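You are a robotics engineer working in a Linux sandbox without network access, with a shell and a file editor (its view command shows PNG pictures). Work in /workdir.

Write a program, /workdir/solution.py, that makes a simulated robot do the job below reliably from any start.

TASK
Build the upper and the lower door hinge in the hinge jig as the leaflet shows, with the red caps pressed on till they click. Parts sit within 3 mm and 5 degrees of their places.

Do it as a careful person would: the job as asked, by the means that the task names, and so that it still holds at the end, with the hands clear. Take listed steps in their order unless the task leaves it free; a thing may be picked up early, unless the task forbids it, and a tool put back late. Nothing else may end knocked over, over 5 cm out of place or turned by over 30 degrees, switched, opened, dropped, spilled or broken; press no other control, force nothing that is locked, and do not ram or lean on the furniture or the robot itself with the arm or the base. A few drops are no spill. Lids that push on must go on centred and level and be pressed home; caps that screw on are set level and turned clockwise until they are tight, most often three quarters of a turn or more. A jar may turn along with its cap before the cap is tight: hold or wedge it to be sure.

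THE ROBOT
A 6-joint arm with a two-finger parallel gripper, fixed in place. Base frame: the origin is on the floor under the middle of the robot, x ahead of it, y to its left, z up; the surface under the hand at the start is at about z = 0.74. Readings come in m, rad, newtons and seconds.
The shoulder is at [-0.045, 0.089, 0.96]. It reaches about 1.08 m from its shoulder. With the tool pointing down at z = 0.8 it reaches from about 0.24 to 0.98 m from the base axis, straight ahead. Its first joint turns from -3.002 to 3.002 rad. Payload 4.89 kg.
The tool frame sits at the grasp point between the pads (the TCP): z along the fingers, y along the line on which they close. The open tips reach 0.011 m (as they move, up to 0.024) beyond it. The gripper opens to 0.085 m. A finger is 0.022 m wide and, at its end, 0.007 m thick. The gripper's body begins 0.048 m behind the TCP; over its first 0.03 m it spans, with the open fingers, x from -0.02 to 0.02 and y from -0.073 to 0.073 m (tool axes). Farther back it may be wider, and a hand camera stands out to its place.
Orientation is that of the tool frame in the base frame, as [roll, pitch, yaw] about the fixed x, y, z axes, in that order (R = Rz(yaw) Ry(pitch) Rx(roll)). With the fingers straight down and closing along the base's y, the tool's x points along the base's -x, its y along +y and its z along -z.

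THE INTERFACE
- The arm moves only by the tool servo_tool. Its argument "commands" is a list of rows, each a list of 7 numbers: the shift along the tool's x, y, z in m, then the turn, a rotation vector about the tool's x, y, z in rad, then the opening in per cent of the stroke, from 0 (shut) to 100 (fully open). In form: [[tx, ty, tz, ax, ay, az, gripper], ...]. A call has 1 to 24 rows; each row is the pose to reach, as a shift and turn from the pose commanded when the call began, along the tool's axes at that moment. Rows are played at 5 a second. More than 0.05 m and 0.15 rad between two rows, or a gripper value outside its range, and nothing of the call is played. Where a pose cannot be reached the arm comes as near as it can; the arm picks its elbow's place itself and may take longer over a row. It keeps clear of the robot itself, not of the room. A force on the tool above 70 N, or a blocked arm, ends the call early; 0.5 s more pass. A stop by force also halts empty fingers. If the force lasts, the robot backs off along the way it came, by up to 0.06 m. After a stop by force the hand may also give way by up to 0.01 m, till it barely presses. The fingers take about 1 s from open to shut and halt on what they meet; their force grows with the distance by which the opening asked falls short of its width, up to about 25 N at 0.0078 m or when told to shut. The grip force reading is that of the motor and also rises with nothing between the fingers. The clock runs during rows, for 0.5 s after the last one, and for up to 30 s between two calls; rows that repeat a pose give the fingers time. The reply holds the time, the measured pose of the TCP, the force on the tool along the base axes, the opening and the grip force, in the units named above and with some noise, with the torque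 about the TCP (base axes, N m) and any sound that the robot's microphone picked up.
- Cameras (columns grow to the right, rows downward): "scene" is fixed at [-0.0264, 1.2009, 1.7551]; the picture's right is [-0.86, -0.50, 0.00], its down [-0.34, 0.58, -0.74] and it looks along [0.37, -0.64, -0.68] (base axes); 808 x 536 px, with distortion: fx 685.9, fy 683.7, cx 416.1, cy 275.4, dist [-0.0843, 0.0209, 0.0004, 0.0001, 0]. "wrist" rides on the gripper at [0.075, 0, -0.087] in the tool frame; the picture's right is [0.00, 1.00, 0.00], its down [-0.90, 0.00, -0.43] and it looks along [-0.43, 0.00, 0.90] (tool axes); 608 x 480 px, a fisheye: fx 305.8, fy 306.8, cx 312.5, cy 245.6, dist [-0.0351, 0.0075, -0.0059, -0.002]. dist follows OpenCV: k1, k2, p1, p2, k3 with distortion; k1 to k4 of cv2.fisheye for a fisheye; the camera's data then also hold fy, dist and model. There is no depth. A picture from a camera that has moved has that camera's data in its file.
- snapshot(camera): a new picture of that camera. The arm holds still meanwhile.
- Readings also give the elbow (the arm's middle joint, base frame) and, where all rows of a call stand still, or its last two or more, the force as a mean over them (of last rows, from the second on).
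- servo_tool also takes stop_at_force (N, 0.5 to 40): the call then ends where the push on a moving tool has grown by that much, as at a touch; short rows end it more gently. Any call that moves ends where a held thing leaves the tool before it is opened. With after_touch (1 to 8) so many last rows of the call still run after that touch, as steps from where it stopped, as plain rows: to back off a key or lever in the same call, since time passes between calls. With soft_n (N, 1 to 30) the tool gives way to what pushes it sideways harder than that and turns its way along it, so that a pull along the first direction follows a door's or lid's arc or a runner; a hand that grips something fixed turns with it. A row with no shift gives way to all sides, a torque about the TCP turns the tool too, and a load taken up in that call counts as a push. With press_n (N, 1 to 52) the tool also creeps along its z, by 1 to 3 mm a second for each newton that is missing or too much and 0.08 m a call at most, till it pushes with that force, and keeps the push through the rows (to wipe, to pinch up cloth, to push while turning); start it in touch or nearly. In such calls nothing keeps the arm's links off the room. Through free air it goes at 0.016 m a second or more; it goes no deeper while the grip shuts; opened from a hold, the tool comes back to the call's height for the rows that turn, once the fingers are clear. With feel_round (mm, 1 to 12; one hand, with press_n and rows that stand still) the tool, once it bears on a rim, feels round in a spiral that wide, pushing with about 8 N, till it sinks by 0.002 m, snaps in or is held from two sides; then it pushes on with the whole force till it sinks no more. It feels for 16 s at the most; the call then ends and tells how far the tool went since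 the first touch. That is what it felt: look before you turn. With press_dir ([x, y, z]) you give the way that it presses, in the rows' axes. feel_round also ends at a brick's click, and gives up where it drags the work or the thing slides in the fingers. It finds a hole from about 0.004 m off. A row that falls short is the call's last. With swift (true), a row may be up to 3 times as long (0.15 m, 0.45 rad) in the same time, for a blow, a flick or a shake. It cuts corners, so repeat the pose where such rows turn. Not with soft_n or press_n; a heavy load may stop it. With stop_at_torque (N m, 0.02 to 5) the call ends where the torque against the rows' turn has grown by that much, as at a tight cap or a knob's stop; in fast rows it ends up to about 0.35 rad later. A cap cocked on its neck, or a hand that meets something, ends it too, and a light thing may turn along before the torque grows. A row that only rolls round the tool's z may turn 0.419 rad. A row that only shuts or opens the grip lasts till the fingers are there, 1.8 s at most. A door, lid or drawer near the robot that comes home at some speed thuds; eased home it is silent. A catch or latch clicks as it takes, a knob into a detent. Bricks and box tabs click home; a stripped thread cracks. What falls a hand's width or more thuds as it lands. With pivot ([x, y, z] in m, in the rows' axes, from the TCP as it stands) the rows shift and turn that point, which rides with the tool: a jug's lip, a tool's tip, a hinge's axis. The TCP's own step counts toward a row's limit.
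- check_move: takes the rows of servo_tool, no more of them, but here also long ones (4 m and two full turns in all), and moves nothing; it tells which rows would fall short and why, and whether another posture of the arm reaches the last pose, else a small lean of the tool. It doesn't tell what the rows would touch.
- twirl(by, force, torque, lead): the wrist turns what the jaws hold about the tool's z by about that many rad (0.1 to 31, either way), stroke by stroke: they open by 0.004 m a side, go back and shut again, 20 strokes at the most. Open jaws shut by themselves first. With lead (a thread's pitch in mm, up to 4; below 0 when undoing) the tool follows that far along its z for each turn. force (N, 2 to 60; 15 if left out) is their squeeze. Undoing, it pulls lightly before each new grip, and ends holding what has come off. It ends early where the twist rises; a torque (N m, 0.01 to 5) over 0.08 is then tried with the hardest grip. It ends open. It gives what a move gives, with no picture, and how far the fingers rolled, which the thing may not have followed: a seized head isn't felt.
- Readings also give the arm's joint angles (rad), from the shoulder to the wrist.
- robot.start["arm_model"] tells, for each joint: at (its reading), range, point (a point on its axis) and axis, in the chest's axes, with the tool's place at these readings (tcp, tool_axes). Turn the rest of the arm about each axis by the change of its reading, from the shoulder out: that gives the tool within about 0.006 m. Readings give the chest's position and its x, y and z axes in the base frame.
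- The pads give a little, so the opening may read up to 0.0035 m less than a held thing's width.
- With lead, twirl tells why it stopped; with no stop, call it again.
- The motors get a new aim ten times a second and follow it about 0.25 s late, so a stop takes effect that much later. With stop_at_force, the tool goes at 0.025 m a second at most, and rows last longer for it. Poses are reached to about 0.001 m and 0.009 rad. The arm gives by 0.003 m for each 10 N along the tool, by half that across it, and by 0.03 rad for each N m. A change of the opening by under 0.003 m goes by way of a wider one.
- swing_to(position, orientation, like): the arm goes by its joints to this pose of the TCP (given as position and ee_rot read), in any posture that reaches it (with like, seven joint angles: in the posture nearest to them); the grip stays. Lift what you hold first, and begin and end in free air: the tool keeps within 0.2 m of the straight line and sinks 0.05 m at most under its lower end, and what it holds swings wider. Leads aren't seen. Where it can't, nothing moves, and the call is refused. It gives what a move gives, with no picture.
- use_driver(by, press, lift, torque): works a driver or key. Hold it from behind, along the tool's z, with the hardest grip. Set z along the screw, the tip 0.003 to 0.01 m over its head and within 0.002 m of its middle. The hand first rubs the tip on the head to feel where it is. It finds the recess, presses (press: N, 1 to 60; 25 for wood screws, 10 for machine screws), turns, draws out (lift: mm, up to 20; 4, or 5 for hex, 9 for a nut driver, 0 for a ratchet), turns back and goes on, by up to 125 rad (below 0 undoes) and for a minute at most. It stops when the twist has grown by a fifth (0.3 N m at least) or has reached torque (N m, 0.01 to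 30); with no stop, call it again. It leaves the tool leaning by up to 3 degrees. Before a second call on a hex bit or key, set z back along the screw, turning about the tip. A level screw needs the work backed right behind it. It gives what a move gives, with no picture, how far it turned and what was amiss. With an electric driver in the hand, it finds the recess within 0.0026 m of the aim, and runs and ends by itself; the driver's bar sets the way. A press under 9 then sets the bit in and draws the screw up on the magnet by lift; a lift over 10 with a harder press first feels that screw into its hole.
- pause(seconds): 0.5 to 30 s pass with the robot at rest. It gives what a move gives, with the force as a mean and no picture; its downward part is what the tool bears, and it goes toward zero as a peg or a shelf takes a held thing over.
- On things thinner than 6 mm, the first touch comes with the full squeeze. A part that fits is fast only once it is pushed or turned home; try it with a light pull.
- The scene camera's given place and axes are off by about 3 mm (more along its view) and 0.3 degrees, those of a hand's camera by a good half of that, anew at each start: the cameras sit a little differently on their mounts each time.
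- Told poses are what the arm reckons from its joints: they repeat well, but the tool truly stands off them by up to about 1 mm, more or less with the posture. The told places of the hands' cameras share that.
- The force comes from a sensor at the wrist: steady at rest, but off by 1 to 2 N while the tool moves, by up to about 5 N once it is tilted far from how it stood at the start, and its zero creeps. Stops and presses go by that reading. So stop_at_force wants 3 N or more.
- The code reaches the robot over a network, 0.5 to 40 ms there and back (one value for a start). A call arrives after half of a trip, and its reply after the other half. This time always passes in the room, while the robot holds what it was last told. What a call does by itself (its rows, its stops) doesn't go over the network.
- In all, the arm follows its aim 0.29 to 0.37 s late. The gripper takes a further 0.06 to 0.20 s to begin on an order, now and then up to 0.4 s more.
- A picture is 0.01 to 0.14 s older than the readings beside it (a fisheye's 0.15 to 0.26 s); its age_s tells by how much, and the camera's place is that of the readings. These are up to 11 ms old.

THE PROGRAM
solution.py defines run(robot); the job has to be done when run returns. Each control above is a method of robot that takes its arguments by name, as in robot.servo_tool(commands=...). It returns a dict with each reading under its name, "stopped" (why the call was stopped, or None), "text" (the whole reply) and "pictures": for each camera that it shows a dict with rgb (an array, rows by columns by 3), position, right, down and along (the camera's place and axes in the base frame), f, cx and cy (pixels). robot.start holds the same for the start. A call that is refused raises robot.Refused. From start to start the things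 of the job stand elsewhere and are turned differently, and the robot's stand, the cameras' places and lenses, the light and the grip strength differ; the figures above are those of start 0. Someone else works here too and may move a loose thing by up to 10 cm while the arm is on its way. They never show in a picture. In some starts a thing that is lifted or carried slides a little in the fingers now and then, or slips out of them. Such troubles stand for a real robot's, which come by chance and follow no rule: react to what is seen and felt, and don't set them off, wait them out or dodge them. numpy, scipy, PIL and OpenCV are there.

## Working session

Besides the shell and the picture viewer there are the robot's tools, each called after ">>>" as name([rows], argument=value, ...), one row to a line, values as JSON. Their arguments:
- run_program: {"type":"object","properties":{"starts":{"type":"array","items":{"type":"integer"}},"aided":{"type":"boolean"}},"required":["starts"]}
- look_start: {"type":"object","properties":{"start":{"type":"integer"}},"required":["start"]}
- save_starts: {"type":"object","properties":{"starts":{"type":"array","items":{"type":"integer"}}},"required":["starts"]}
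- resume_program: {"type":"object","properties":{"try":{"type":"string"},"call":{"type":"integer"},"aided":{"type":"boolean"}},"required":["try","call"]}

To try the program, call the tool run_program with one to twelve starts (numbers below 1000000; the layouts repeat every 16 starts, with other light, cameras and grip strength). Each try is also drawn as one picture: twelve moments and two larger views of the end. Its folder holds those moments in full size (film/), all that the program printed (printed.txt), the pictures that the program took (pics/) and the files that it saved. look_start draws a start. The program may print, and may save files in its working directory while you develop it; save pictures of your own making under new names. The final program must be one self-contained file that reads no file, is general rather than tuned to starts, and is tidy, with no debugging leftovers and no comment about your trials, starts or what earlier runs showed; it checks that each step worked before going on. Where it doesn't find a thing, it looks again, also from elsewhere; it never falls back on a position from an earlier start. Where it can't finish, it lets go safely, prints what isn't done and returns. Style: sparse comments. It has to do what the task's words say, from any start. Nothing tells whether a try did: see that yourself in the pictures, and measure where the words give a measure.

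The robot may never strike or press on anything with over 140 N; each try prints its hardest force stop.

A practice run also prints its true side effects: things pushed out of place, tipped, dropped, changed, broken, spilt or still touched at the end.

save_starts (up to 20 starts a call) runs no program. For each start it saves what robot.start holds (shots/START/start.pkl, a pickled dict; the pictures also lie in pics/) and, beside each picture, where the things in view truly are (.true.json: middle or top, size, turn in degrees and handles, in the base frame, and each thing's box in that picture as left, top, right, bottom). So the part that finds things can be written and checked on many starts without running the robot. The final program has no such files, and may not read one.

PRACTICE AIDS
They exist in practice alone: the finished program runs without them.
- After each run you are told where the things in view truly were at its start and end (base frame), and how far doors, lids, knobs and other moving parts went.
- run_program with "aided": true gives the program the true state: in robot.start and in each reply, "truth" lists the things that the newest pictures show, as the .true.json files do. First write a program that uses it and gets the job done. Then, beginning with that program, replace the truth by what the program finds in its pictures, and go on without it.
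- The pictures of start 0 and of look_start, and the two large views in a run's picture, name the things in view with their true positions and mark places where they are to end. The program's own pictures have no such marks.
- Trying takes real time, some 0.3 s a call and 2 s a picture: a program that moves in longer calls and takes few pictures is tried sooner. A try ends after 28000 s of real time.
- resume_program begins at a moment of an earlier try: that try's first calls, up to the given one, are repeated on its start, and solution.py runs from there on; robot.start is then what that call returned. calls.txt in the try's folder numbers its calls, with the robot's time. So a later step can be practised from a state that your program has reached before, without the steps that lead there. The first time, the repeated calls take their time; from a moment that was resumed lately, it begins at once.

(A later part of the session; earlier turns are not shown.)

```bash
cd /workdir/dev; cat src/a_shapes.py src/c_view.py src/d_fixtures.py
```

```text
"""Builds the two door hinges in the hinge jig, in the order of the leaflet."""
import contextlib
import copy
import functools
import itertools

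import cv2
import numpy as np
from scipy.spatial.transform import Rotation

MM = 0.001
X, Y, Z = np.eye(3)
BENCH = 0.74
CORNERS = np.array(list(itertools.product((0, 1), repeat=3)), float)


class Pose:
    def __init__(self, p=(0, 0, 0), R=None):
        self.p = np.array(p, float)
        self.R = np.eye(3) if R is None else np.array(R, float)

    def __matmul__(self, other):
        return Pose(self.p + self.R @ other.p, self.R @ other.R)

    def __call__(self, points):
        return np.asarray(points, float) @ self.R.T + self.p

    def inv(self):
        return Pose(-self.R.T @ self.p, self.R.T)

    def moved(self, shift):
        return Pose(self.p + shift, self.R)

    def raised(self, height):
        return self.moved(Z * height)

    def turned(self, rotvec, about):
        R = turn(rotvec)
        return Pose(about + R @ (self.p - about), R @ self.R)

    @property
    def yaw(self):
        return np.arctan2(self.R[1, 0], self.R[0, 0])


def turn(rotvec):
    return Rotation.from_rotvec(rotvec).as_matrix()


def rotvec(R):
    return Rotation.from_matrix(R).as_rotvec()


def flat(x, y, z, yaw):
    return Pose((x, y, z), turn(Z * yaw))


def wrap(angle):
    return (angle + np.pi) % (2 * np.pi) - np.pi


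def norm(v):
    return np.linalg.norm(v, axis=-1)


def ramp(value, low, high):
    return np.clip((value - low) / (high - low), 0, 1)


# ---------------------------------------------------------------- shapes (sizes in mm)

class Box:
    def __init__(self, x0, x1, y0, y1, z0, z1):
        self.lo = np.array([min(x0, x1), min(y0, y1), z0]) * MM
        self.hi = np.array([max(x0, x1), max(y0, y1), z1]) * MM
        self.hull = self.lo + CORNERS * (self.hi - self.lo)

    def distance(self, P):
        d = np.maximum(self.lo - P, P - self.hi)
        return norm(np.maximum(d, 0)) + np.minimum(d.max(-1), 0)

    def hides(self, P, D, slack):
        a, b = (self.lo + slack - P) / D, (self.hi - slack - P) / D
        thick = (self.hi - self.lo).min() > 2 * slack
        return thick & (np.maximum(np.minimum(a, b).max(1), 0) < np.minimum(np.maximum(a, b).min(1), 1))

    def edges(self, step):
        for i in range(3):
            j, k = (i + 1) % 3, (i + 2) % 3
            n = int((self.hi[i] - self.lo[i]) / step)
            for a, b in itertools.product((0, 1), repeat=2):
                t = np.zeros((n, 3))
                t[:, i], t[:, j], t[:, k] = np.arange(1, n + 1) / (n + 1), a, b
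                sides = np.eye(3)[[j, k]] * [[2 * a - 1], [2 * b - 1]]
                yield self.lo + t * (self.hi - self.lo), np.tile(sides[0], (n, 1)), np.tile(sides[1], (n, 1))

    def outline(self, eye, step):
        return ()


class Tube:
    def __init__(self, bore, radius, z0, z1, x=0, y=0):
        self.bore, self.radius, self.z0, self.z1 = bore * MM, radius * MM, z0 * MM, z1 * MM
        self.centre = np.array([x, y, 0]) * MM
        rim = self.centre + self.spokes(24) * self.radius
        self.hull = np.vstack([rim + Z * self.z0, rim + Z * self.z1])

    @staticmethod
    def spokes(n):
        a = np.arange(n) * 2 * np.pi / n
        return np.stack([np.cos(a), np.sin(a), 0 * a], 1)

    def distance(self, P):
        r = norm(P[..., :2] - self.centre[:2])
        across = np.maximum(r - self.radius, self.bore - r) if self.bore else r - self.radius
        along = np.maximum(self.z0 - P[..., 2], P[..., 2] - self.z1)
        return np.hypot(np.maximum(across, 0), np.maximum(along, 0)) + np.minimum(np.maximum(across, along), 0)

    def hides(self, P, D, slack):
        t0, t1 = (self.z0 + slack - P[:, 2]) / D[:, 2], (self.z1 - slack - P[:, 2]) / D[:, 2]
        q = P[:, :2] - self.centre[:2]
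        a, b, c = (D[:, :2] ** 2).sum(1), (q * D[:, :2]).sum(1), (q * q).sum(1)
        root = np.sqrt(np.maximum(b * b - a * (c - (self.radius - slack) ** 2), 0))
        lo = np.maximum(np.maximum(np.minimum(t0, t1), (-b - root) / a), 0)
        hi = np.minimum(np.minimum(np.maximum(t0, t1), (-b + root) / a), 1)
        widest = np.maximum((a * lo + 2 * b) * lo, (a * hi + 2 * b) * hi) + c
        return (lo < hi) & ((self.bore == 0) | (widest > (self.bore + slack) ** 2))

    def edges(self, step):
        for r, side in ((self.bore, -1), (self.radius, 1)):
            n = int(2 * np.pi * r / step)
            if n:
                out = self.spokes(n)
                for z, up in ((self.z0, -1), (self.z1, 1)):
                    yield self.centre + out * r + Z * z, out * side, np.tile(Z * up, (n, 1))

    def outline(self, eye, step):
        q = (eye - self.centre)[:2]
        n = int((self.z1 - self.z0) / step)
        if norm(q) > 1.5 * self.radius and self.z1 - self.z0 > 4.5 * MM:
            z = self.z0 + np.arange(1, n + 1) / (n + 1) * (self.z1 - self.z0)
            for side in (-1, 1):
                a = np.arctan2(q[1], q[0]) + side * np.arccos(self.radius / norm(q))
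                out = np.array([np.cos(a), np.sin(a), 0])
                yield self.centre + out * self.radius + np.outer(z, Z), np.tile(out, (n, 1))


class Shape:
    def __init__(self, *solids, step=1.0):
        self.solids, self.step = solids, step * MM
        self.hull = np.vstack([s.hull for s in solids])
        self.low, self.high = self.hull.min(0), self.hull.max(0)
        self.middle = (self.low + self.high) / 2
        self.radius = norm(self.hull - self.middle).max()
        P, A, B = map(np.vstack, zip(*(e for s in solids for e in s.edges(self.step))))
        sharp = np.all([self.distance(P + 1e-4 * (i * A + j * B)) > 0 for i, j in ((1, 1), (1, -1), (-1, 1))], 0)
        self.points, self.sides = P[sharp], (A[sharp], B[sharp])

    def distance(self, P):
        return np.min([s.distance(P) for s in self.solids], 0)

    def hides(self, P, eye, slack=0.25 * MM):
        D = eye - P
        D = np.where(abs(D) < 1e-9, 1e-9, D)
        return np.any([s.hides(P, D, slack) for s in self.solids], 0)

    def contour(self, eye):
        """The edge points that the eye sees, their tangents, and whether they lie on an outline."""
        A, B = self.sides
        sight = eye - self.points
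        P, T = [self.points], [np.cross(A, B)]
        rim = [((A * sight).sum(1) > 0) != ((B * sight).sum(1) > 0)]
        for solid in self.solids:
            for points, out in solid.outline(eye, self.step):
                points = points[self.distance(points + 1e-4 * out) > 0]
                P.append(points)
                T.append(np.tile(Z, (len(points), 1)))
                rim.append(np.ones(len(points), bool))
        P, T, rim = np.vstack(P), np.vstack(T), np.concatenate(rim)
        seen = ~self.hides(P, eye)
        return P[seen], T[seen], rim[seen]


def hinge_half(bore, eye, arm, length, half_width, height):
    return Shape(Tube(bore, 14, 0, eye), Box(-6.7, 6.7, 10, length - 3, 0, arm),
                 Box(-half_width, half_width, length - 3.7, length + 3.7, 0, height))


def holder(half, floor, top, opening):
    yield -half, half, -9.5, 9.5, 0, floor
    for s in (-1, 1):
        yield s * half, s * (half - 3.2), -9.5, 9.5, floor, top
        yield s * opening, s * (half - 5.1), -9.5, -6.5, floor, top
        yield s * opening, s * (half - 5.1), 6.5, 9.5, floor, top


def jig_fittings():
    for x, length in STATIONS:
        yield Tube(11.5, 16.2, 0, 4, x)
        for u0, u1, v0, v1, z0, z1 in holder(34, 4.5, 17, 19):
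            yield Box(x + u0, x + u1, length + v0, length + v1, z0, z1)
        for u0, u1, v0, v1, z0, z1 in holder(30, 29.2, 41.3, 15):
            yield Box(x + length + v0, x + length + v1, u0, u1, z0, z1)


STATIONS = ((-67.5, 40), (67.5, 60))
PLATE = Shape(Box(-110.4, 175.4, -53, 88.3, -14, 0), step=10)
LABELS = Shape(*(Box(x - 23, x + 23, -47, -33, -0.05, 0.3) for x, _ in STATIONS), step=10)
FITTINGS = Shape(*jig_fittings(), step=2.5)
JIG = Shape(*PLATE.solids, *LABELS.solids, *FITTINGS.solids, step=2.5)
JIG_THICKNESS = 14 * MM
SHAPES = {
    'pin': Shape(Tube(0, 11, 0, 4.5), Tube(0, 5, 4.5, 70.5), Tube(0, 3, 70.5, 74)),
    'bush': Shape(Tube(5.5, 12, 0, 4), Tube(5.5, 6.7, 4, 16), step=0.7),
    'washer': Shape(Tube(5.7, 13, 0, 4), step=0.7),
    'cap': Shape(Tube(5.5, 11, 0, 12), Tube(0, 11, 12, 13.2), Tube(0, 8.2, 13.2, 16), step=0.7),
    'short bracket': hinge_half(6.3, 20, 18, 40, 27.8, 39.7),
    'long bracket': hinge_half(6.3, 20, 18, 60, 27.8, 39.7),
    'short leaf': hinge_half(7.7, 26, 24, 40, 23.8, 35.7),
    'long leaf': hinge_half(7.7, 26, 24, 60, 23.8, 35.7),
}


# ---------------------------------------------------------------- pictures

def sample(image, uv, fill=0):
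    shape = uv.shape[:-1]
    uv = uv.reshape(-1, 2).astype(np.float32)
    rows = len(uv) // 1000 + 1
    padded = np.zeros((rows * 1000, 2), np.float32)
    padded[:len(uv)] = uv
    values = cv2.remap(image, padded.reshape(rows, 1000, 2), None, cv2.INTER_LINEAR, borderValue=fill)
    return values.reshape(rows * 1000, -1)[:len(uv)].reshape(shape + image.shape[2:])


def blur(image, sigma):
    return cv2.GaussianBlur(image, (0, 0), sigma)


def grow(mask, size):
    return cv2.dilate(mask.astype(np.uint8), cv2.getStructuringElement(cv2.MORPH_ELLIPSE, (2 * size + 1,) * 2)) > 0


def bench_tint(logs):
    """The log red/green and blue/green of the commonest green, and the share of the picture that has it."""
    u, v = logs[..., 0] - logs[..., 1], logs[..., 2] - logs[..., 1]
    green = (u + v < -0.18) & (u < 0) & (v < 0.05) & (logs[..., 1] > 3.8)
    counts, us, vs = np.histogram2d(u[green], v[green], 60, [[-0.6, 0.1]] * 2)
    i, j = np.unravel_index(blur(counts, 1.5).argmax(), counts.shape)
    near = green & (abs(u - us[i]) < 0.05) & (abs(v - vs[j]) < 0.05)
    return (np.array([np.median(u[near]), np.median(v[near])]) if near.any() else np.full(2, -0.16)), near.mean()


class View:
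    """A picture with its camera. For the wrist camera, tool and gap tell how the hand stood."""

    def __init__(self, picture, tool=None, gap=STROKE, mount=MOUNT, tint=None):
        rgb = np.asarray(picture['rgb'])[..., :3]
        self.size = np.array(rgb.shape[1::-1])
        self.focal = np.array([picture['f'], picture.get('fy', picture['f'])], float)
        self.centre = np.array([picture['cx'], picture['cy']], float)
        self.dist = np.array(picture.get('dist', np.zeros(5)), float)
        self.fisheye = picture.get('model') == 'fisheye'
        self.tool, self.gap, self.figure = tool, gap, None
        if tool is None:
            left, _, right = np.linalg.svd(np.array([picture[k] for k in ('right', 'down', 'along')], float).T)
            self.pose = Pose(picture['position'], left @ right)
        else:
            self.pose = tool @ mount
        self.mask_hand()
        self.read_colours(blur(rgb.astype(np.float32), 0.7), tint)

    def mask_hand(self):
        shut = np.zeros(self.size[::-1], np.uint8)
        if self.fisheye:
            v, u = np.indices(shut.shape)
            shut[np.hypot(u - self.centre[0], v - self.centre[1]) > 0.99 * self.focal[0]] = 1
        pad_area = np.zeros_like(shut)
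        if self.tool is not None:
            for link in hand_links(self.gap):
                uv = self.project(self.tool(bar_points(link, 20)))
                cv2.fillConvexPoly(pad_area if link[3] == 11 else shut, cv2.convexHull(np.int32(uv.round())), 1)
        self.beside_links = ~grow(shut, 3)
        self.open = self.beside_links & ~grow(pad_area, 4)

    def read_colours(self, rgb, tint):
        """Colours are taken relative to the bench top, which cancels colour cast and exposure."""
        logs, self.burnt = np.log(rgb + 4), rgb[..., 0] > 244
        self.tint, share = bench_tint(blur(logs, 1.5)[::2, ::2])
        if tint is not None and (share < 0.1 or norm(self.tint - tint) > 0.05):
            self.tint = tint
        self.red = logs[..., 0] - logs[..., 1] - np.float32(self.tint[0])
        self.blue = logs[..., 2] - logs[..., 1] - np.float32(self.tint[1])
        weight = np.float32((np.hypot(self.red, self.blue) < 0.068) & (logs[..., 1] > 3.5) & self.open)
        level = np.median(logs[..., 1][weight > 0]) if weight.any() else np.log(130)
        small = [cv2.resize(a, None, fx=0.25, fy=0.25, interpolation=cv2.INTER_AREA)
                 for a in (weight * logs[..., 1], weight)]
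        local = (blur(small[0], 8) + 0.02 * level) / (blur(small[1], 8) + 0.02)
        self.light = logs[..., 1] - cv2.resize(np.float32(local), tuple(map(int, self.size)))
        lin = (rgb / np.float32(np.exp(level))) ** 1.5 * 66
        self.features = np.dstack([lin.mean(2), 2 * (lin[..., 0] - lin[..., 1]), 2 * (lin[..., 2] - lin[..., 1])])
        steps = norm(self.features[1:] - self.features[:-1])[weight[1:] > 0]
        self.grain = max(float(np.median(steps)) * 0.8, 1.0) if len(steps) > 100 else 2.0

    def edge_field(self, window, sigma):
        """The doubled angle of the edges' normals as a vector, of length 1 at a clear edge."""
        dx, dy = (cv2.Sobel(self.features[window], -1, i, 1 - i, scale=1 / 8) for i in (1, 0))
        parts = blur(np.dstack([(dx * dx - dy * dy).sum(2), 2 * (dx * dy).sum(2), (dx * dx + dy * dy).sum(2)]), sigma)
        return parts[..., :2] / (parts[..., 2:] + np.float32(2.2 * self.grain) ** 2)

    def project(self, P, pose=None):
        pose = pose or self.pose
        q, k = (P - pose.p) @ pose.R, self.dist
        if self.fisheye:
            r = np.hypot(q[..., 0], q[..., 1]) + 1e-12
            t = np.minimum(np.arctan2(r, q[..., 2]), 1.45)
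            s = t * t
            xy = q[..., :2] * (t * (1 + s * (k[0] + s * (k[1] + s * (k[2] + s * k[3])))) / r)[..., None]
        else:
            xy = np.clip(q[..., :2] / np.maximum(q[..., 2:], 1e-3), -1.5, 1.5)
            s = (xy * xy).sum(-1, keepdims=True)
            xy = xy * (1 + s * (k[0] + s * (k[1] + s * k[4])) + 2 * (xy * k[3:1:-1]).sum(-1, keepdims=True)) + s * k[3:1:-1]
        return xy * self.focal + self.centre

    def on_plane(self, uv, height):
        K = np.array([[self.focal[0], 0, self.centre[0]], [0, self.focal[1], self.centre[1]], [0, 0, 1]])
        undo = cv2.fisheye.undistortPoints if self.fisheye else cv2.undistortPoints
        xy = undo(np.array(uv, float).reshape(-1, 1, 2), K, self.dist).reshape(-1, 2)
        rays = np.column_stack([xy, np.ones(len(xy))]) @ self.pose.R.T
        return self.pose.p + rays * ((height - self.pose.p[2]) / np.minimum(rays[:, 2:], -1e-3))

    def within(self, uv, mask=None):
        return sample(np.float32(self.open if mask is None else mask), uv) > 0.99

    def rectangle(self, pose, xs, ys, z):
        """The pixels that show a level rectangle (mm)."""
        corners = np.array([(xs[i], ys[j], z) for i, j in ((0, 0), (1, 0), (1, 1), (0, 1), (0, 0))]) * MM
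        border = self.project(pose(np.vstack([np.linspace(a, b, 60) for a, b in zip(corners, corners[1:])])))
        return cv2.fillPoly(np.zeros(self.open.shape, np.uint8), [np.int32(border.round())], 1) > 0

    def silhouette(self, shape, pose, origin=(0, 0), size=None, zoom=1):
        mask = np.zeros((self.size if size is None else size)[::-1], np.uint8)
        for solid in shape.solids:
            points = solid.hull
            if isinstance(solid, Box) and norm(solid.hi - solid.lo) > 0.1:
                points = np.vstack([e[0] for e in solid.edges(0.02)] + [points])
            uv = (self.project(pose(points)) - origin) * zoom * 16
            cv2.fillConvexPoly(mask, cv2.convexHull(np.int32(uv.round())), 1, shift=4)
        return mask


# ---------------------------------------------------------------- the jig, the peg board and the leaflet

BOARD_TOP, WASHER_SEAT = 10 * MM, 19 * MM
WOOD = (0.36, -0.19)
BOARD = Shape(Box(-110, 110, -100, 100, 0, 10), step=4)
BUSH_PEGS, WASHER_PEGS = [(x, -65) for x in (-78, -26, 26, 78)], [(-78, 0), (-26, 0)]
PEGS = Shape(*(Tube(0, 4, 10, 20, *peg) for peg in BUSH_PEGS), *(Tube(0, 7, 10, 26, *peg) for peg in WASHER_PEGS))
PEG_AXES = np.array([(*peg, z) for peg in BUSH_PEGS + WASHER_PEGS for z in (12, 15, 19)]) * MM
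LEAFLET_SLOPE = Pose((0, 0, 0), turn(-X * 0.49))
LEAFLET_SHEET = Shape(Box(-217, 217, -2, 6, -5, 305), step=10)
LEAFLET_BULK = Shape(Box(-215, 215, -4, 30, -10, 305), step=100)
LEAFLET_FOOT = Shape(Box(-217, 217, -4, 200, 0, 4), step=10)


def lattice(xs, ys, zs):
    return np.stack(np.meshgrid(xs, ys, zs), -1).reshape(-1, 3) * MM


def frame_points(x, y, z, n=8):
    t = np.linspace(0.08, 0.92, n)
    return np.vstack([lattice(x[0] + t * (x[1] - x[0]), y, [z]), lattice(x, y[0] + t * (y[1] - y[0]), [z])])


def colour_map(view, name):
    red, blue, light = view.red, view.blue, view.light
    if name == 'yellow':
        return ramp(blue, -0.4, -0.65) * ramp(red, 0.15, 0.25)
    if name == 'slate':
        return ramp(blue - red, -0.02, 0.04) * ramp(blue, 0.12, 0.18) * ramp(red, -0.05, 0.05) * ramp(light, 0.45, 0.3)
    if name == 'wood':
        return ramp(red + 0.17 * view.burnt, 0.17, 0.25) * ramp(red, 0.7, 0.55) * ramp(blue, 0.02, -0.05) * ramp(blue, -0.6, -0.45)
    return ramp(light, 0.15, 0.3) * ramp(red, 0.04, 0.1) * ramp(abs(red - blue), 0.25, 0.15)


def best_place(views, marks, anchors, yaws, height, anchor=(0, 0, 0)):
    """The flat pose at which the marks (points, colour, weight) agree best with the pictures."""
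    maps = [[np.float32(np.dstack([blur(np.float32(colour_map(v, name)), 1.0) * 2 - 1, v.open]) * v.open[..., None])
             for _, name, _ in marks] for v in views]

    def score(places):
        c, s = np.cos(places[:, 2:]), np.sin(places[:, 2:])
        total = np.zeros(len(places))
        for k, (points, _, weight) in enumerate(marks):
            q = points - anchor
            P = np.stack([places[:, :1] + c * q[:, 0] - s * q[:, 1], places[:, 1:2] + s * q[:, 0] + c * q[:, 1],
                          height + points[:, 2] + 0 * c], -1)
            votes, seen = sum(sample(m[k], v.project(P)).mean(1) for v, m in zip(views, maps)).T
            total += weight * votes / np.maximum(seen, 1)
        return total / sum(abs(m[2]) for m in marks)

    places = np.array([(*a[:2], yaw) for a in anchors for yaw in yaws])
    if not len(places):
        return None, -1
    scores = np.concatenate([score(part) for part in np.array_split(places, len(places) // 2000 + 1)])
    found = []
    for place in places[np.argsort(-scores)[:4]]:
        for size in (1, 0.6, 0.3, 0.15, 0.08):
            near = place + np.array(list(itertools.product(range(-2, 3), repeat=3))) * (0.008, 0.008, 0.04) * size
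            scores = score(near)
            place = near[scores >= scores.max() - 1e-3].mean(0)
        found.append((scores.max(), place))
    quality, (x, y, yaw) = max(found, key=lambda f: f[0])
    return flat(x, y, height, yaw) @ Pose(-np.array(anchor) * (1, 1, 0)), quality


def spots_of(views, name, height, cell):
    spots = [np.zeros((0, 3))]
    for view in views:
        uv = np.argwhere((colour_map(view, name) > 0.8) & view.open)[::3, ::-1]
        if len(uv):
            spots.append(view.on_plane(uv, height))
    spots = np.vstack(spots)
    spots = spots[norm(spots[:, :2]) < 1.25]
    cells, counts = np.unique((spots / cell).round(), axis=0, return_counts=True)
    return cells[np.argsort(-counts)[:250]] * cell


def find_jig(views):
    holders = np.vstack([p for x, length in STATIONS for p in (
        lattice(x + np.linspace(-27, 27, 5), [length], [8]), lattice([x + length], np.linspace(-24, 24, 5), [20, 34]))])
    rings = np.vstack([Tube.spokes(6) * 0.014 + (x * MM, 0, 0.004) for x, _ in STATIONS])
    marks = [(holders, 'yellow', 1), (rings, 'yellow', 0.5), (frame_points((-100, 165), (-50, 80), 0), 'slate', 1),
             (frame_points((-128, 192), (-70, 105), -14), 'slate', -0.5)]
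    top = BENCH + JIG_THICKNESS
    return best_place(views, marks, spots_of(views, 'yellow', top + 0.03, 0.014), np.arange(-np.pi, np.pi, 0.12),
                      top, (0.1275, 0, 0))


def find_board(views, jig):
    marks = [(frame_points((-103, 103), (-93, 93), 10), 'wood', 1), (lattice([-50, 0, 50], [-40, 50], [10]), 'wood', 0.5),
             (frame_points((-120, 120), (-110, 110), 5), 'wood', -1)]
    bench = jig.p[2] - JIG_THICKNESS
    return best_place(views, marks, spots_of(views, 'wood', bench, 0.025), jig.yaw + np.arange(-0.7, 0.71, 0.1), bench)


def find_leaflet(views, jig):
    border = frame_points((-204, 204), (6, 294), 0, 12)[:, [0, 2, 1]]
    beside = lattice([-220, 220], [0], np.linspace(40, 280, 7))
    marks = [(LEAFLET_SLOPE(border), 'white', 1), (LEAFLET_SLOPE(beside), 'white', -0.5),
             (lattice(np.linspace(-200, 200, 14), [-8], [0]), 'white', -0.7)]
    anchors = jig(lattice(np.arange(-260, 330, 20), np.arange(90, 420, 12), [0]))
    return best_place(views, marks, anchors, jig.yaw + np.arange(-0.36, 0.37, 0.06), jig.p[2] - JIG_THICKNESS)
```

```bash
cd /workdir/dev; cat src/e_fit.py src/f_parts.py
```

```text
# ---------------------------------------------------------------- fitting shapes to the edges in pictures

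ORIGIN = Pose()


def nudged(pose, x, about=(0, 0, 0)):
    return pose.turned(x[3:6], pose(about)).moved(x[:3])


class Sight:
    """A shape looked for in a view. placing(x) is its pose in the camera's frame; blockers may hide it."""

    def __init__(self, view, shape, placing, blockers=(), mask=None):
        self.view, self.shape, self.placing, self.mask = view, shape, placing, mask
        self.blockers = [(other, pose.inv() @ view.pose) for other, pose in blockers]

    def contour(self, x):
        """Visible edge points, their pixels and normals, the length in pixels that each stands for, and the outline."""
        pose = self.placing(x)
        P, T, rim = self.shape.contour(pose.inv().p)
        uv = self.view.project(pose(P), ORIGIN)
        along = self.view.project(pose(P + self.shape.step * T), ORIGIN) - uv
        seen = self.view.within(uv, self.mask) & (norm(along) > 0.1)
        for other, camera in self.blockers:
            seen[seen] = ~other.hides(camera(pose(P[seen])), camera.p, MM)
        length = norm(along[seen])
        return P[seen], uv[seen], along[seen][:, ::-1] * (1, -1) / length[:, None], length, rim[seen]

    def nearest_edges(self, uv, normals, reach):
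        """How far along each normal the most likely edge lies, and how strong it is."""
        offsets = np.arange(-reach - 1, reach + 1.01, 0.5)
        line = uv[:, None] + offsets[:, None] * normals[:, None]
        beside = (normals[:, ::-1] * (1, -1))[:, None]
        profile = sum(sample(self.view.features, line + k * beside) for k in (-1, 0, 1)) / 3
        slope = norm(profile[:, 2:] - profile[:, :-2])
        before, here, after, offsets = slope[:, :-2], slope[:, 1:-1], slope[:, 2:], offsets[2:-2]
        merit = ((here >= after) & (here > before)) * np.sqrt(here) * np.exp(-0.5 * (offsets / (0.6 * reach)) ** 2)
        best = np.arange(len(uv)), merit.argmax(1)
        bend = np.minimum(before[best] - 2 * here[best] + after[best], -1e-6)
        found = merit[best] > 0
        return (offsets[best[1]] + 0.25 * (before[best] - after[best]) / bend) * found, here[best] * found

    def support(self, x):
        """The share of the visible contour that lies on edges, and its length in pixels."""
        _, uv, normals, length, rim = self.contour(x)
        if len(uv) < 8:
            return 0.0, 0.0
        offset, strength = self.nearest_edges(uv, normals, 2.5)
        good = ramp(abs(offset), 1.7, 0.7) * ramp(strength / self.view.grain, 1.3, 3)
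        return np.average(good, weights=length * (0.5 + rim)), length.sum()

    def visible(self, x):
        return len(self.contour(x)[0]) / len(self.shape.contour(self.placing(x).inv().p)[0])


def adjust(sights, spread, reaches, x=None):
    """The parameters, each expected within its spread, that lay the contours on the edges."""
    spread = np.array(spread, float)
    x = np.zeros(len(spread)) if x is None else np.array(x, float)
    for reach in reaches:
        blocks = []
        for sight in sights:
            P, uv, normals, length, _ = sight.contour(x)
            if len(P) < 8:
                continue
            offset, strength = sight.nearest_edges(uv, normals, reach)
            moved = sight.view.project(np.array([sight.placing(x + d)(P) for d in np.eye(len(x)) * 1e-5]), ORIGIN)
            slopes = ((moved - uv) * normals).sum(-1).T / 1e-5 * spread
            blocks.append((slopes, offset, np.minimum(length / 6, 1) * ramp(strength / sight.view.grain, 1.3, 6)))
        if not blocks:
            break
        slopes, offset, weight = map(np.concatenate, zip(*blocks))
        change = np.zeros(len(x))
        for _ in range(6):
            w = weight / (0.5 ** 2 + (slopes @ change - offset) ** 2 * (2 / reach) ** 2)
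            change = np.linalg.solve(slopes.T @ (slopes * w[:, None]) + np.eye(len(x)), slopes.T @ (w * offset) - x / spread)
        x = x + change * spread
    return x


def refine(views, shape, pose, spread, reaches, blockers=()):
    """A pose fitted to the views, the share of its visible contour that they support, and the share that is visible."""
    cameras = [view.pose.inv() for view in views]
    sights = [Sight(view, shape, lambda x, camera=camera: camera @ nudged(pose, x), blockers)
              for view, camera in zip(views, cameras)]
    x = adjust(sights, spread, reaches)
    shares, lengths = np.array([sight.support(x) for sight in sights]).T
    return nudged(pose, x), shares @ lengths / (lengths.sum() + 10), max(sight.visible(x) for sight in sights)


class Patch:
    """A piece of a picture in which contours are slid about to find where they fit best."""

    def __init__(self, view, centre, radius, zoom, figure, known):
        self.view, self.zoom, self.size = view, zoom, np.full(2, int(2 * radius * zoom) + 1)
        self.origin = np.asarray(centre, float) - radius
        low = np.maximum(self.origin.astype(int) - 4, 0)
        window = tuple(slice(start, start + int(2 * radius) + 10) for start in low[::-1])
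        field = np.dstack([view.edge_field(window, 0.75 / zoom), 2 * figure[window] - 1]) * known[window][..., None]
        warp = np.column_stack([np.eye(2) / zoom, self.origin - low])
        self.field = cv2.warpAffine(field, warp, tuple(map(int, self.size)), flags=cv2.INTER_LINEAR | cv2.WARP_INVERSE_MAP)

    def slide(self, shape, pose, limit, filled=0.4):
        """The best score of the shape within limit cells of its pose, and the shift in pixels that gives it."""
        P, T, rim = shape.contour(pose.inv()(self.view.pose.p))
        uv = self.view.project(pose(P))
        along = self.view.project(pose(P + shape.step * T)) - uv
        q = ((uv - self.origin) * self.zoom).round().astype(int)
        corner, size = q.min(0) - 3, np.ptp(q, axis=0) + 7
        low = np.maximum(corner - int(limit), 0)
        high = np.minimum(corner + size + int(limit), self.size)
        if (high - low < size).any():
            return -1.0, np.zeros(2)
        template = np.zeros((size[1], size[0], 3), np.float32)
        weight, angle = norm(along) * (0.5 + rim), 2 * np.arctan2(-along[:, 0], along[:, 1])
        votes = np.column_stack([np.cos(angle), np.sin(angle), 0 * angle]) * (weight / weight.sum())[:, None]
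        np.add.at(template, tuple((q - corner).T[::-1]), votes * (1 - filled))
        inside = self.view.silhouette(shape, pose, self.origin + corner / self.zoom, size, self.zoom) > 0
        ring = grow(inside, 3) & ~inside
        template[..., 2] = filled * (0.6 * inside / max(inside.sum(), 1) - 0.4 * ring / max(ring.sum(), 1))
        scores = cv2.matchTemplate(self.field[low[1]:high[1], low[0]:high[0]], template, cv2.TM_CCORR)
        _, best, _, where = cv2.minMaxLoc(scores)
        return best, (low + where - corner) / self.zoom


def calibrate(views, jig):
    """The jig's pose and the wrist camera's mount, from views of the jig and of the finger pads."""
    mount = lambda x: MOUNT @ nudged(ORIGIN, x[6:])
    sights = []
    for view in views:
        sights.append(Sight(view, JIG, lambda x, v=view: (v.tool @ mount(x)).inv() @ nudged(jig, x)))
        sights.append(Sight(view, pads(view.gap), lambda x: mount(x).inv(), mask=view.beside_links))
    spread = [0.01, 0.01, 0.002, 0.003, 0.003, 0.05] + [0.002] * 3 + [0.004] * 3
    x = adjust(sights, spread, (9, 7, 5, 4, 3, 2.5, 2, 2))
    return nudged(jig, x), mount(x), np.mean([sight.support(x)[0] for sight in sights[::2]])


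# ---------------------------------------------------------------- the loose parts

# A way of resting is named by the direction of the part's own that points down.
UPRIGHT, INVERTED, ON_RIM = (0, 0, -1), (0, 0, 1), (1, 0, 0.12)
ROUND = ('pin', 'bush', 'washer', 'cap')
WORK_AREA = ((-475, 650), (-338, 460))
SIGHT = 0.48
ROOM = Shape(Box(-2000, 655, 465, 600, -14, 1500), Box(655, 800, -900, 600, -14, 1500),
             Box(-690, -478, -68, 158, -14, 40), Box(-2000, -550, -68, 158, -14, 105), Box(-2000, -690, -340, 465, -14, 280),
             step=400)


@functools.lru_cache(None)
def lie(kind, rest):
    """The pose of a part that rests on a table, with its middle over the origin."""
    down, shape = np.array(rest) / norm(np.array(rest)), SHAPES[kind]
    axis = np.cross(down, -Z) if abs(down[2]) < 1 else Y
    R = turn(axis / norm(axis) * np.arccos(-down[2]))
    return Pose(-(R @ shape.middle) * (1, 1, 0) - Z * (shape.hull @ R[2]).min(), R)


def flat_rests(kind):
    if kind in ROUND:
        return [UPRIGHT] + {'pin': [(1, 0, 0.091)], 'bush': [INVERTED, (1, 0, 0.417), ON_RIM], 'washer': [],
                            'cap': [INVERTED, (1, 0, 0)]}[kind]
    eye, _, plate = SHAPES[kind].solids
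    side, top = (plate.hi[0] - eye.radius) / (plate.lo[1] + 3 * MM), (plate.hi[2] - eye.z1) / (plate.lo[1] + eye.radius)
    return [UPRIGHT, (0, -top, 1), (0, 1, 0), (1, -side, 0), (-1, -side, 0)]


def leaning_rests(kind):
    """Ways of resting that are spread over all the ways in which a part may lean on something."""
    for tilt in np.radians(np.arange(1, 95 if kind == 'washer' else 180, 17.8)):
        for x, y, _ in Tube.spokes(1 if kind in ROUND else int(18 * np.sin(tilt)) + 1) * np.sin(tilt):
            yield x, y, -np.cos(tilt)


RESTS = {kind: flat_rests(kind) for kind in SHAPES}


class Part:
    """Outline tells how well a part's edges and silhouette were seen, quality adds its colours; doubt grows with distance."""

    def __init__(self, kind, rest, pose, quality=1.0, doubt=0.0):
        self.kind, self.rest, self.pose, self.shape = kind, rest, pose, SHAPES[kind]
        self.outline, self.quality, self.doubt = quality, quality, doubt
        self.middle = pose(self.shape.middle)
        self.leans = rest not in RESTS[kind]
        self.fallen = rest != UPRIGHT and (kind, rest) != ('bush', INVERTED)
        self.spins = kind in ROUND and rest in (UPRIGHT, INVERTED)

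    @property
    def bottom(self):
        return self.pose(self.shape.hull)[:, 2].min()

    def at(self, pose):
        return Part(self.kind, self.rest, pose, self.quality, self.doubt)

    def set_on(self, height):
        return self.at(self.pose.raised(height - self.bottom))


def laid(kind, rest, place):
    return Part(kind, rest, place @ lie(kind, rest))


def leaning(kind, pose):
    if kind in ROUND:
        pose = pose @ flat(0, 0, 0, np.arctan2(-pose.R[2, 1], -pose.R[2, 0]))
    return Part(kind, tuple(-pose.R[2]), pose)


class World:
    """What is known of the bench: the fixtures, the loose parts, the parts in the jig and the kinds that have gone astray."""

    def __init__(self, jig):
        self.jig, self.board, self.leaflet = jig, None, None
        self.loose, self.built, self.astray = [], [], set()
        self.views, self.shunned = [], []

    @property
    def bench(self):
        return self.jig.p[2] - JIG_THICKNESS

    @property
    def front(self):
        """The tool's yaw when it faces the jig from the front."""
        return self.jig.yaw + np.pi / 2

    def off_jig(self, point):
        return PLATE.distance(self.jig.inv()(point) * (1, 1, 0) - Z * MM)

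    def camouflages(self, part):
        """The hinge halves are nearly the grey of the jig's plate, so only their edges show well on it."""
        return part.kind not in ROUND and bool(self.astray) and self.off_jig(part.middle) < 0.015

    def floor(self, point):
        if self.board is not None and BOARD.distance(self.board.inv()(point) * (1, 1, 0) + Z * MM) < 0:
            return self.bench + BOARD_TOP
        return self.jig.p[2] if self.off_jig(point) < 0 else self.bench

    def heights(self, point):
        """The heights at which a part may rest about here."""
        return {self.floor(point + d) for d in Tube.spokes(4) * 0.008}

    def peg_seats(self):
        """The parts that the board's pegs may hold."""
        seats = [('bush', INVERTED, peg, BOARD_TOP) for peg in BUSH_PEGS] + [('washer', UPRIGHT, peg, WASHER_SEAT) for peg in WASHER_PEGS]
        return [laid(kind, rest, self.board @ flat(x * MM, y * MM, height, 0))
                for kind, rest, (x, y), height in seats if self.board is not None]

    def firm_things(self):
        things = [(JIG, self.jig)] + [(part.shape, part.pose) for part in self.built]
        return things + ([] if self.board is None else [(BOARD, self.board)])

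    def screens(self, point):
        """What may stand between a camera and a point."""
        things = [(part.shape, part.pose) for part in self.built] + ([(FITTINGS, self.jig)] if self.off_jig(point) < 0.05 else [])
        return things + ([] if self.leaflet is None else [(LEAFLET_SHEET, self.leaflet @ LEAFLET_SLOPE)])

    def has_room_for(self, part):
        points = part.pose(part.shape.points[::3])
        if self.board is not None and part.shape.distance((part.pose.inv() @ self.board)(PEG_AXES)).min() < 0.002:
            return False
        return part.bottom > self.bench - 0.003 and all(shape.distance(pose.inv()(points)).min() > -0.003 for shape, pose in self.firm_things())

    def witnesses(self, view, spot):
        """Up to two other views that show a spot from other sides."""
        chosen, screens = [view], self.screens(spot) + [(ROOM, self.jig)]
        for other in sorted(self.views, key=lambda other: norm(other.pose.p - spot)):
            ways = [(v.pose.p - spot) / norm(v.pose.p - spot) for v in chosen + [other]]
            if (len(chosen) < 3 and norm(other.pose.p - spot) < SIGHT and max(way @ ways[-1] for way in ways[:-1]) < 0.96
                    and other.within(other.project(spot + Tube.spokes(4) * 0.01)).all()
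                    and not any(shape.hides(pose.inv()(spot[None]), pose.inv()(other.pose.p))[0] for shape, pose in screens)):
                chosen.append(other)
        return chosen[1:]

    def free_area(self, view):
        """The pixels in which to look for loose parts. The jig counts once something has gone astray."""
        area = view.rectangle(self.jig, *WORK_AREA, -14)
        fixtures = [(LABELS if self.astray else JIG, self.jig)] + [(part.shape, part.pose) for part in self.built]
        if self.leaflet is not None:
            fixtures += [(LEAFLET_SHEET, self.leaflet @ LEAFLET_SLOPE), (LEAFLET_FOOT, self.leaflet)]
        return area & view.open & ~grow(sum(view.silhouette(*fixture) for fixture in fixtures) > 0, 2)

    def figure(self, view):
        """How unlike the bench, the board or the jig each pixel is."""
        if view.figure is not None:
            return view.figure
        figure = np.maximum(ramp(np.hypot(view.red, view.blue), 0.07, 0.15), ramp(abs(view.light + 0.1), 0.45, 0.75))
        slabs = [(PLATE, self.jig, (0.09, 0.09, 0.55))] + [(BOARD, self.board, (0.13, 0.16, 0.45))] * (self.board is not None)
        for slab, pose, scales in slabs:
            top, foot = (view.rectangle(pose, *np.array([slab.low, slab.high]).T[:2] / MM, end[2] / MM) for end in (slab.high, slab.low))
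            inner = ~grow(~top, 2) & view.open
            if inner.sum() > 100:
                maps = np.dstack([view.red, view.blue, view.light])
                usual = np.median(maps[inner], 0)
                in_shade = (*WOOD, usual[2]) if slab is BOARD else usual
                off = (maps - np.clip(maps, np.minimum(usual, in_shade), np.maximum(usual, in_shade))) / scales
                off[view.burnt & (off[..., 0] < 0), 0] = 0
                brighter = 2 * np.maximum(off[..., 2], 0) * (slab is PLATE)
                off[..., 2] = np.maximum(abs(off[..., 2]), brighter)
                rim = np.minimum(figure, ramp(np.hypot(norm(off[..., :2]), brighter), 1, 1.6))
                figure = np.where(inner, ramp(norm(off), 0.7, 1.3), np.where(grow(top | foot, 3), rim, figure))
        yellow = grow(view.silhouette(FITTINGS, self.jig), 3) * ramp(view.red - view.blue, 0.2, 0.4) * ramp(view.red, 0.9, 0.8)
        view.figure = np.float32(figure * (1 - yellow))
        return view.figure


# The ranges of a part's redness, blueness, shadows and highlights, as logarithms relative to the bench.
FINISHES = {'pin': ((0.08, 0.38), (-0.18, 0.18), (-0.7, 0.2), (-0.2, 0.9)),
            'bush': ((0.22, 0.68), (-1.0, -0.05), (-1.3, 0.1), (-0.3, 0.95)),
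            'washer': ((0.08, 0.3), (-0.05, 0.2), (-0.3, 0.6), (0.3, 0.9)),
            'cap': ((0.85, 1.5), (-0.3, 0.15), (-1.9, -0.3), (-0.85, 0.1)),
            'bracket': ((0.08, 0.25), (-0.03, 0.18), (-2.2, -0.65), (-1.1, 0.27)),
            'leaf': ((0.06, 0.22), (0.02, 0.2), (-0.75, 0.2), (-0.1, 0.98))}
STRICT, LENIENT, BY_HUE = (0.15, 0.15, 0.4, 0.2), (0.255, 0.255, 0.68, 0.34), (0.2, 0.1, np.inf, np.inf)


def finish_match(view, kind, pixels, slack):
    """How well the colours of the pixels suit the kind of part, from 0 to 1."""
    if not view.red[pixels].size:
        return 0.0
    values = np.r_[np.percentile(view.red[pixels], 70), np.percentile(view.blue[pixels], 30), np.percentile(view.light[pixels], (15, 85))]
    low, high = np.array(FINISHES[kind.split()[-1]]).T
    return 1 - ramp(norm((values - np.clip(values, low, high)) / slack), 0, 1)


def colour_support(view, part, slack=STRICT):
    inside = cv2.erode(view.silhouette(part.shape, part.pose), np.ones((2, 2))) > 0
    return finish_match(view, part.kind, inside & view.open, slack)


def region_support(view, world, part):
    """How well the part's silhouette stands out from what it lies on."""
    inside, figure = view.silhouette(part.shape, part.pose) > 0, world.figure(view)
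    ring = grow(inside, 4) & ~grow(inside, 1) & view.open
    inside &= view.open
    return figure[inside].mean() - 0.6 * figure[ring].mean() if inside.any() and ring.any() else 0.0


def settle_on_edges(views, world, part, freedom=1.0):
    """The part fitted to the edges in the views, and rated."""
    tilt = 0.15 if part.leans else 0.002 if part.rest == UPRIGHT or part.spins else 0.05
    lift = 0.004 if part.leans and len(views) > 1 else 0.4 * MM
    spread = np.array([0.004, 0.004, lift, tilt, tilt, 1e-4 if part.spins else 0.1]) * freedom ** 3
    distance = min(norm(view.pose.p - part.middle) for view in views)
    reaches = np.maximum(np.array([3, 2, 1.4, 1]) * freedom * views[0].focal[0] * MM / distance, 2)
    pose, share, seen = refine(views, part.shape, part.pose, spread, reaches, world.screens(part.middle))
    part = leaning(part.kind, pose) if part.leans else part.at(pose)
    colour, region = np.mean([(colour_support(view, part), region_support(view, world, part)) for view in views], 0)
    if world.camouflages(part):
        region = max(region, share - 0.05)
    weight = 0.5 if part.kind == 'pin' and part.fallen else 0.65
    part.doubt, part.outline = distance / max(seen, 0.1) ** 2, (weight * share + (1 - weight) * region) * min(1, 0.6 + seen / 2)
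    part.quality = part.outline * (0.35 + 0.65 * colour)
    return part


def settle_in_depth(view, witnesses, world, part):
    """A leaning part at the place along its line of sight that other views bear out."""
    part = settle_on_edges([view], world, settle_on_edges([view], world, part, 1.4))
    way = (view.pose.p - part.middle) / (view.pose.p - part.middle)[2]
    trials = [settle_on_edges([view] + witnesses, world, part.at(part.pose.moved(way * height)))
              for height in np.arange(-0.012, 0.035, 0.008) if part.quality > 0.4]
    return max(trials, key=lambda trial: trial.quality * world.has_room_for(trial), default=part)


def evidence(part, world, witnesses):
    """What speaks for one reading of a blob. Other views count, but little where the part may since have been moved."""
    backing = [max(settle_on_edges([view], world, part, 0.4).quality, part.quality - 0.4) for view in witnesses]
    odds = np.mean([part.quality, np.mean(backing or part.quality)]) - 0.33 - 0.05 * (part.fallen + part.leans)
    return odds * part.shape.radius ** 0.7


def guesses(view, world, patch, pixels, ways):
    """The likeliest pose for a blob of pixels as each kind of part in each way of resting."""
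    centre, limit = np.mean(pixels[::-1], 1), max(np.ptp(pixels, axis=1)) / 2 * patch.zoom + 6
    for (kind, rest), height in itertools.product(ways, world.heights(view.on_plane(centre, world.bench + 0.015)[0])):
        part = laid(kind, rest, Pose(Z * height))
        middle, yaw = centre, 0
        for swings, reach in ((np.arange(0, 360, 20 if kind in ('bush', 'cap') else 12), limit), ((0, -4, 4), 8), ((0, -1.5, 1.5), 4)):
            x, y, _ = view.on_plane(middle, part.middle[2])[0]
            trials = [(*patch.slide(part.shape, flat(x, y, 0, angle) @ part.pose, reach), angle)
                      for angle in ([0] if part.spins else yaw + np.radians(swings))]
            score, shift, yaw = max(trials, key=lambda trial: trial[0])
            middle = middle + shift
        x, y, _ = view.on_plane(middle, part.middle[2])[0]
        part = Part(kind, rest, flat(x, y, 0, yaw) @ part.pose, score * (1 + finish_match(view, kind, pixels, LENIENT)) / 2)
        if score > 0.15 and (part.leans or height in world.heights(part.middle)):
            yield part


def collide(a, b):
    return min(p.shape.distance(p.pose.inv()(q.middle)) for p, q in ((a, b), (b, a))) < 6 * MM


def find_parts(view, world, near=None, within=np.inf):
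    """The loose parts that a view shows, or those within a distance of a point."""
    known, figure = world.free_area(view), world.figure(view)
    left = cv2.morphologyEx(np.uint8((figure > 0.5) & known), cv2.MORPH_CLOSE, np.ones((2, 2)))
    left = cv2.morphologyEx(left, cv2.MORPH_OPEN, cv2.getStructuringElement(cv2.MORPH_ELLIPSE, (5, 5)))
    found = []

    def fitted(part, witnesses=()):
        if part.leans:
            part = settle_in_depth(view, witnesses, world, part)
        else:
            part = settle_on_edges([view], world, part, 0.5 if part.kind == 'pin' and part.fallen else 1)
        inside = (view.silhouette(part.shape, part.pose) > 0) & view.open
        faint = part.kind == 'pin' and not part.fallen or world.camouflages(part)
        fresh = ramp(left[inside].sum() / max(inside.sum(), 1), 0, 0.28 if faint else 0.55)
        part.quality *= fresh * (world.has_room_for(part) and not any(collide(part, other) for other in found))
        return part

    def accept(part):
        found.append(part)
        inside = view.silhouette(part.shape, part.pose) > 0
        left[grow(inside, 3)], known[inside] = 0, False

    def wanted(spots, sizes):
        return (norm(spots - view.pose.p) < SIGHT) & (near is None or norm((spots - near)[..., :2]) < within + sizes)

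    for seat in world.peg_seats():
        part = settle_on_edges([view], world, seat) if wanted(seat.middle, 0.01) else None
        if part and part.quality > 0.42 + 25 * norm(part.middle - seat.middle):
            accept(part)
    while True:
        _, labels, stats, centres = cv2.connectedComponentsWithStats(left)
        spots = view.on_plane(np.nan_to_num(centres), world.bench + 0.015)
        scales = view.focal[0] / norm(spots - view.pose.p)
        areas = stats[:, 4] / scales ** 2
        areas = areas * (np.arange(len(areas)) > 0) * wanted(spots, np.sqrt(areas) / 2)
        k = np.argmax(areas)
        if areas[k] < 70 * MM ** 2:
            return found
        pixels, witnesses = np.nonzero(labels == k), world.witnesses(view, spots[k])
        radius = min(max(stats[k, 2:4]) / 2 + 0.06 * scales[k], 260)
        patch = Patch(view, centres[k], radius, min(1, 800 / scales[k]), figure, known)
        kinds = [kind for kind in (world.astray if world.off_jig(spots[k]) < 0 else SHAPES)
                 if finish_match(view, kind, pixels, LENIENT) and (kind in ROUND or areas[k] > 400 * MM ** 2)]
        guess = functools.partial(guesses, view, world, patch, pixels)
        rounds = [guess([(kind, rest) for kind in kinds for rest in RESTS[kind] if Part(kind, rest, ORIGIN).fallen == fallen])
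                  for fallen in (False, True)]
        if witnesses and scales[k] > 950:
            rounds += [[old for old in world.loose if old.leans and norm(old.middle - spots[k]) < 0.05]]
            rounds += [guess([(kind, rest) for rest in leaning_rests(kind)]) for kind in kinds if kind in world.astray]
        options = []
        for later, guessed in enumerate(rounds):
            parts = [fitted(part, witnesses) for part in sorted(guessed, key=lambda part: -part.quality)[:5]]
            options += [(evidence(part, world, witnesses), part) for part in parts
                        if part.quality > (0.58 if part.fallen and part.kind != 'pin' else 0.52)]
            _, best = max(options, key=lambda option: option[0], default=(0, None))
            covered = grow(view.silhouette(best.shape, best.pose), 3)[pixels].mean() if best else 0
            plain = later and best and (best.leans or not best.fallen and best.kind not in world.astray)
            if areas[k] < 180 * MM ** 2 or covered > 0.6 and best.quality > (0.6 if plain else 0.72):
                break
        if covered:
            accept(best)
        else:
            left[pixels] = 0
```

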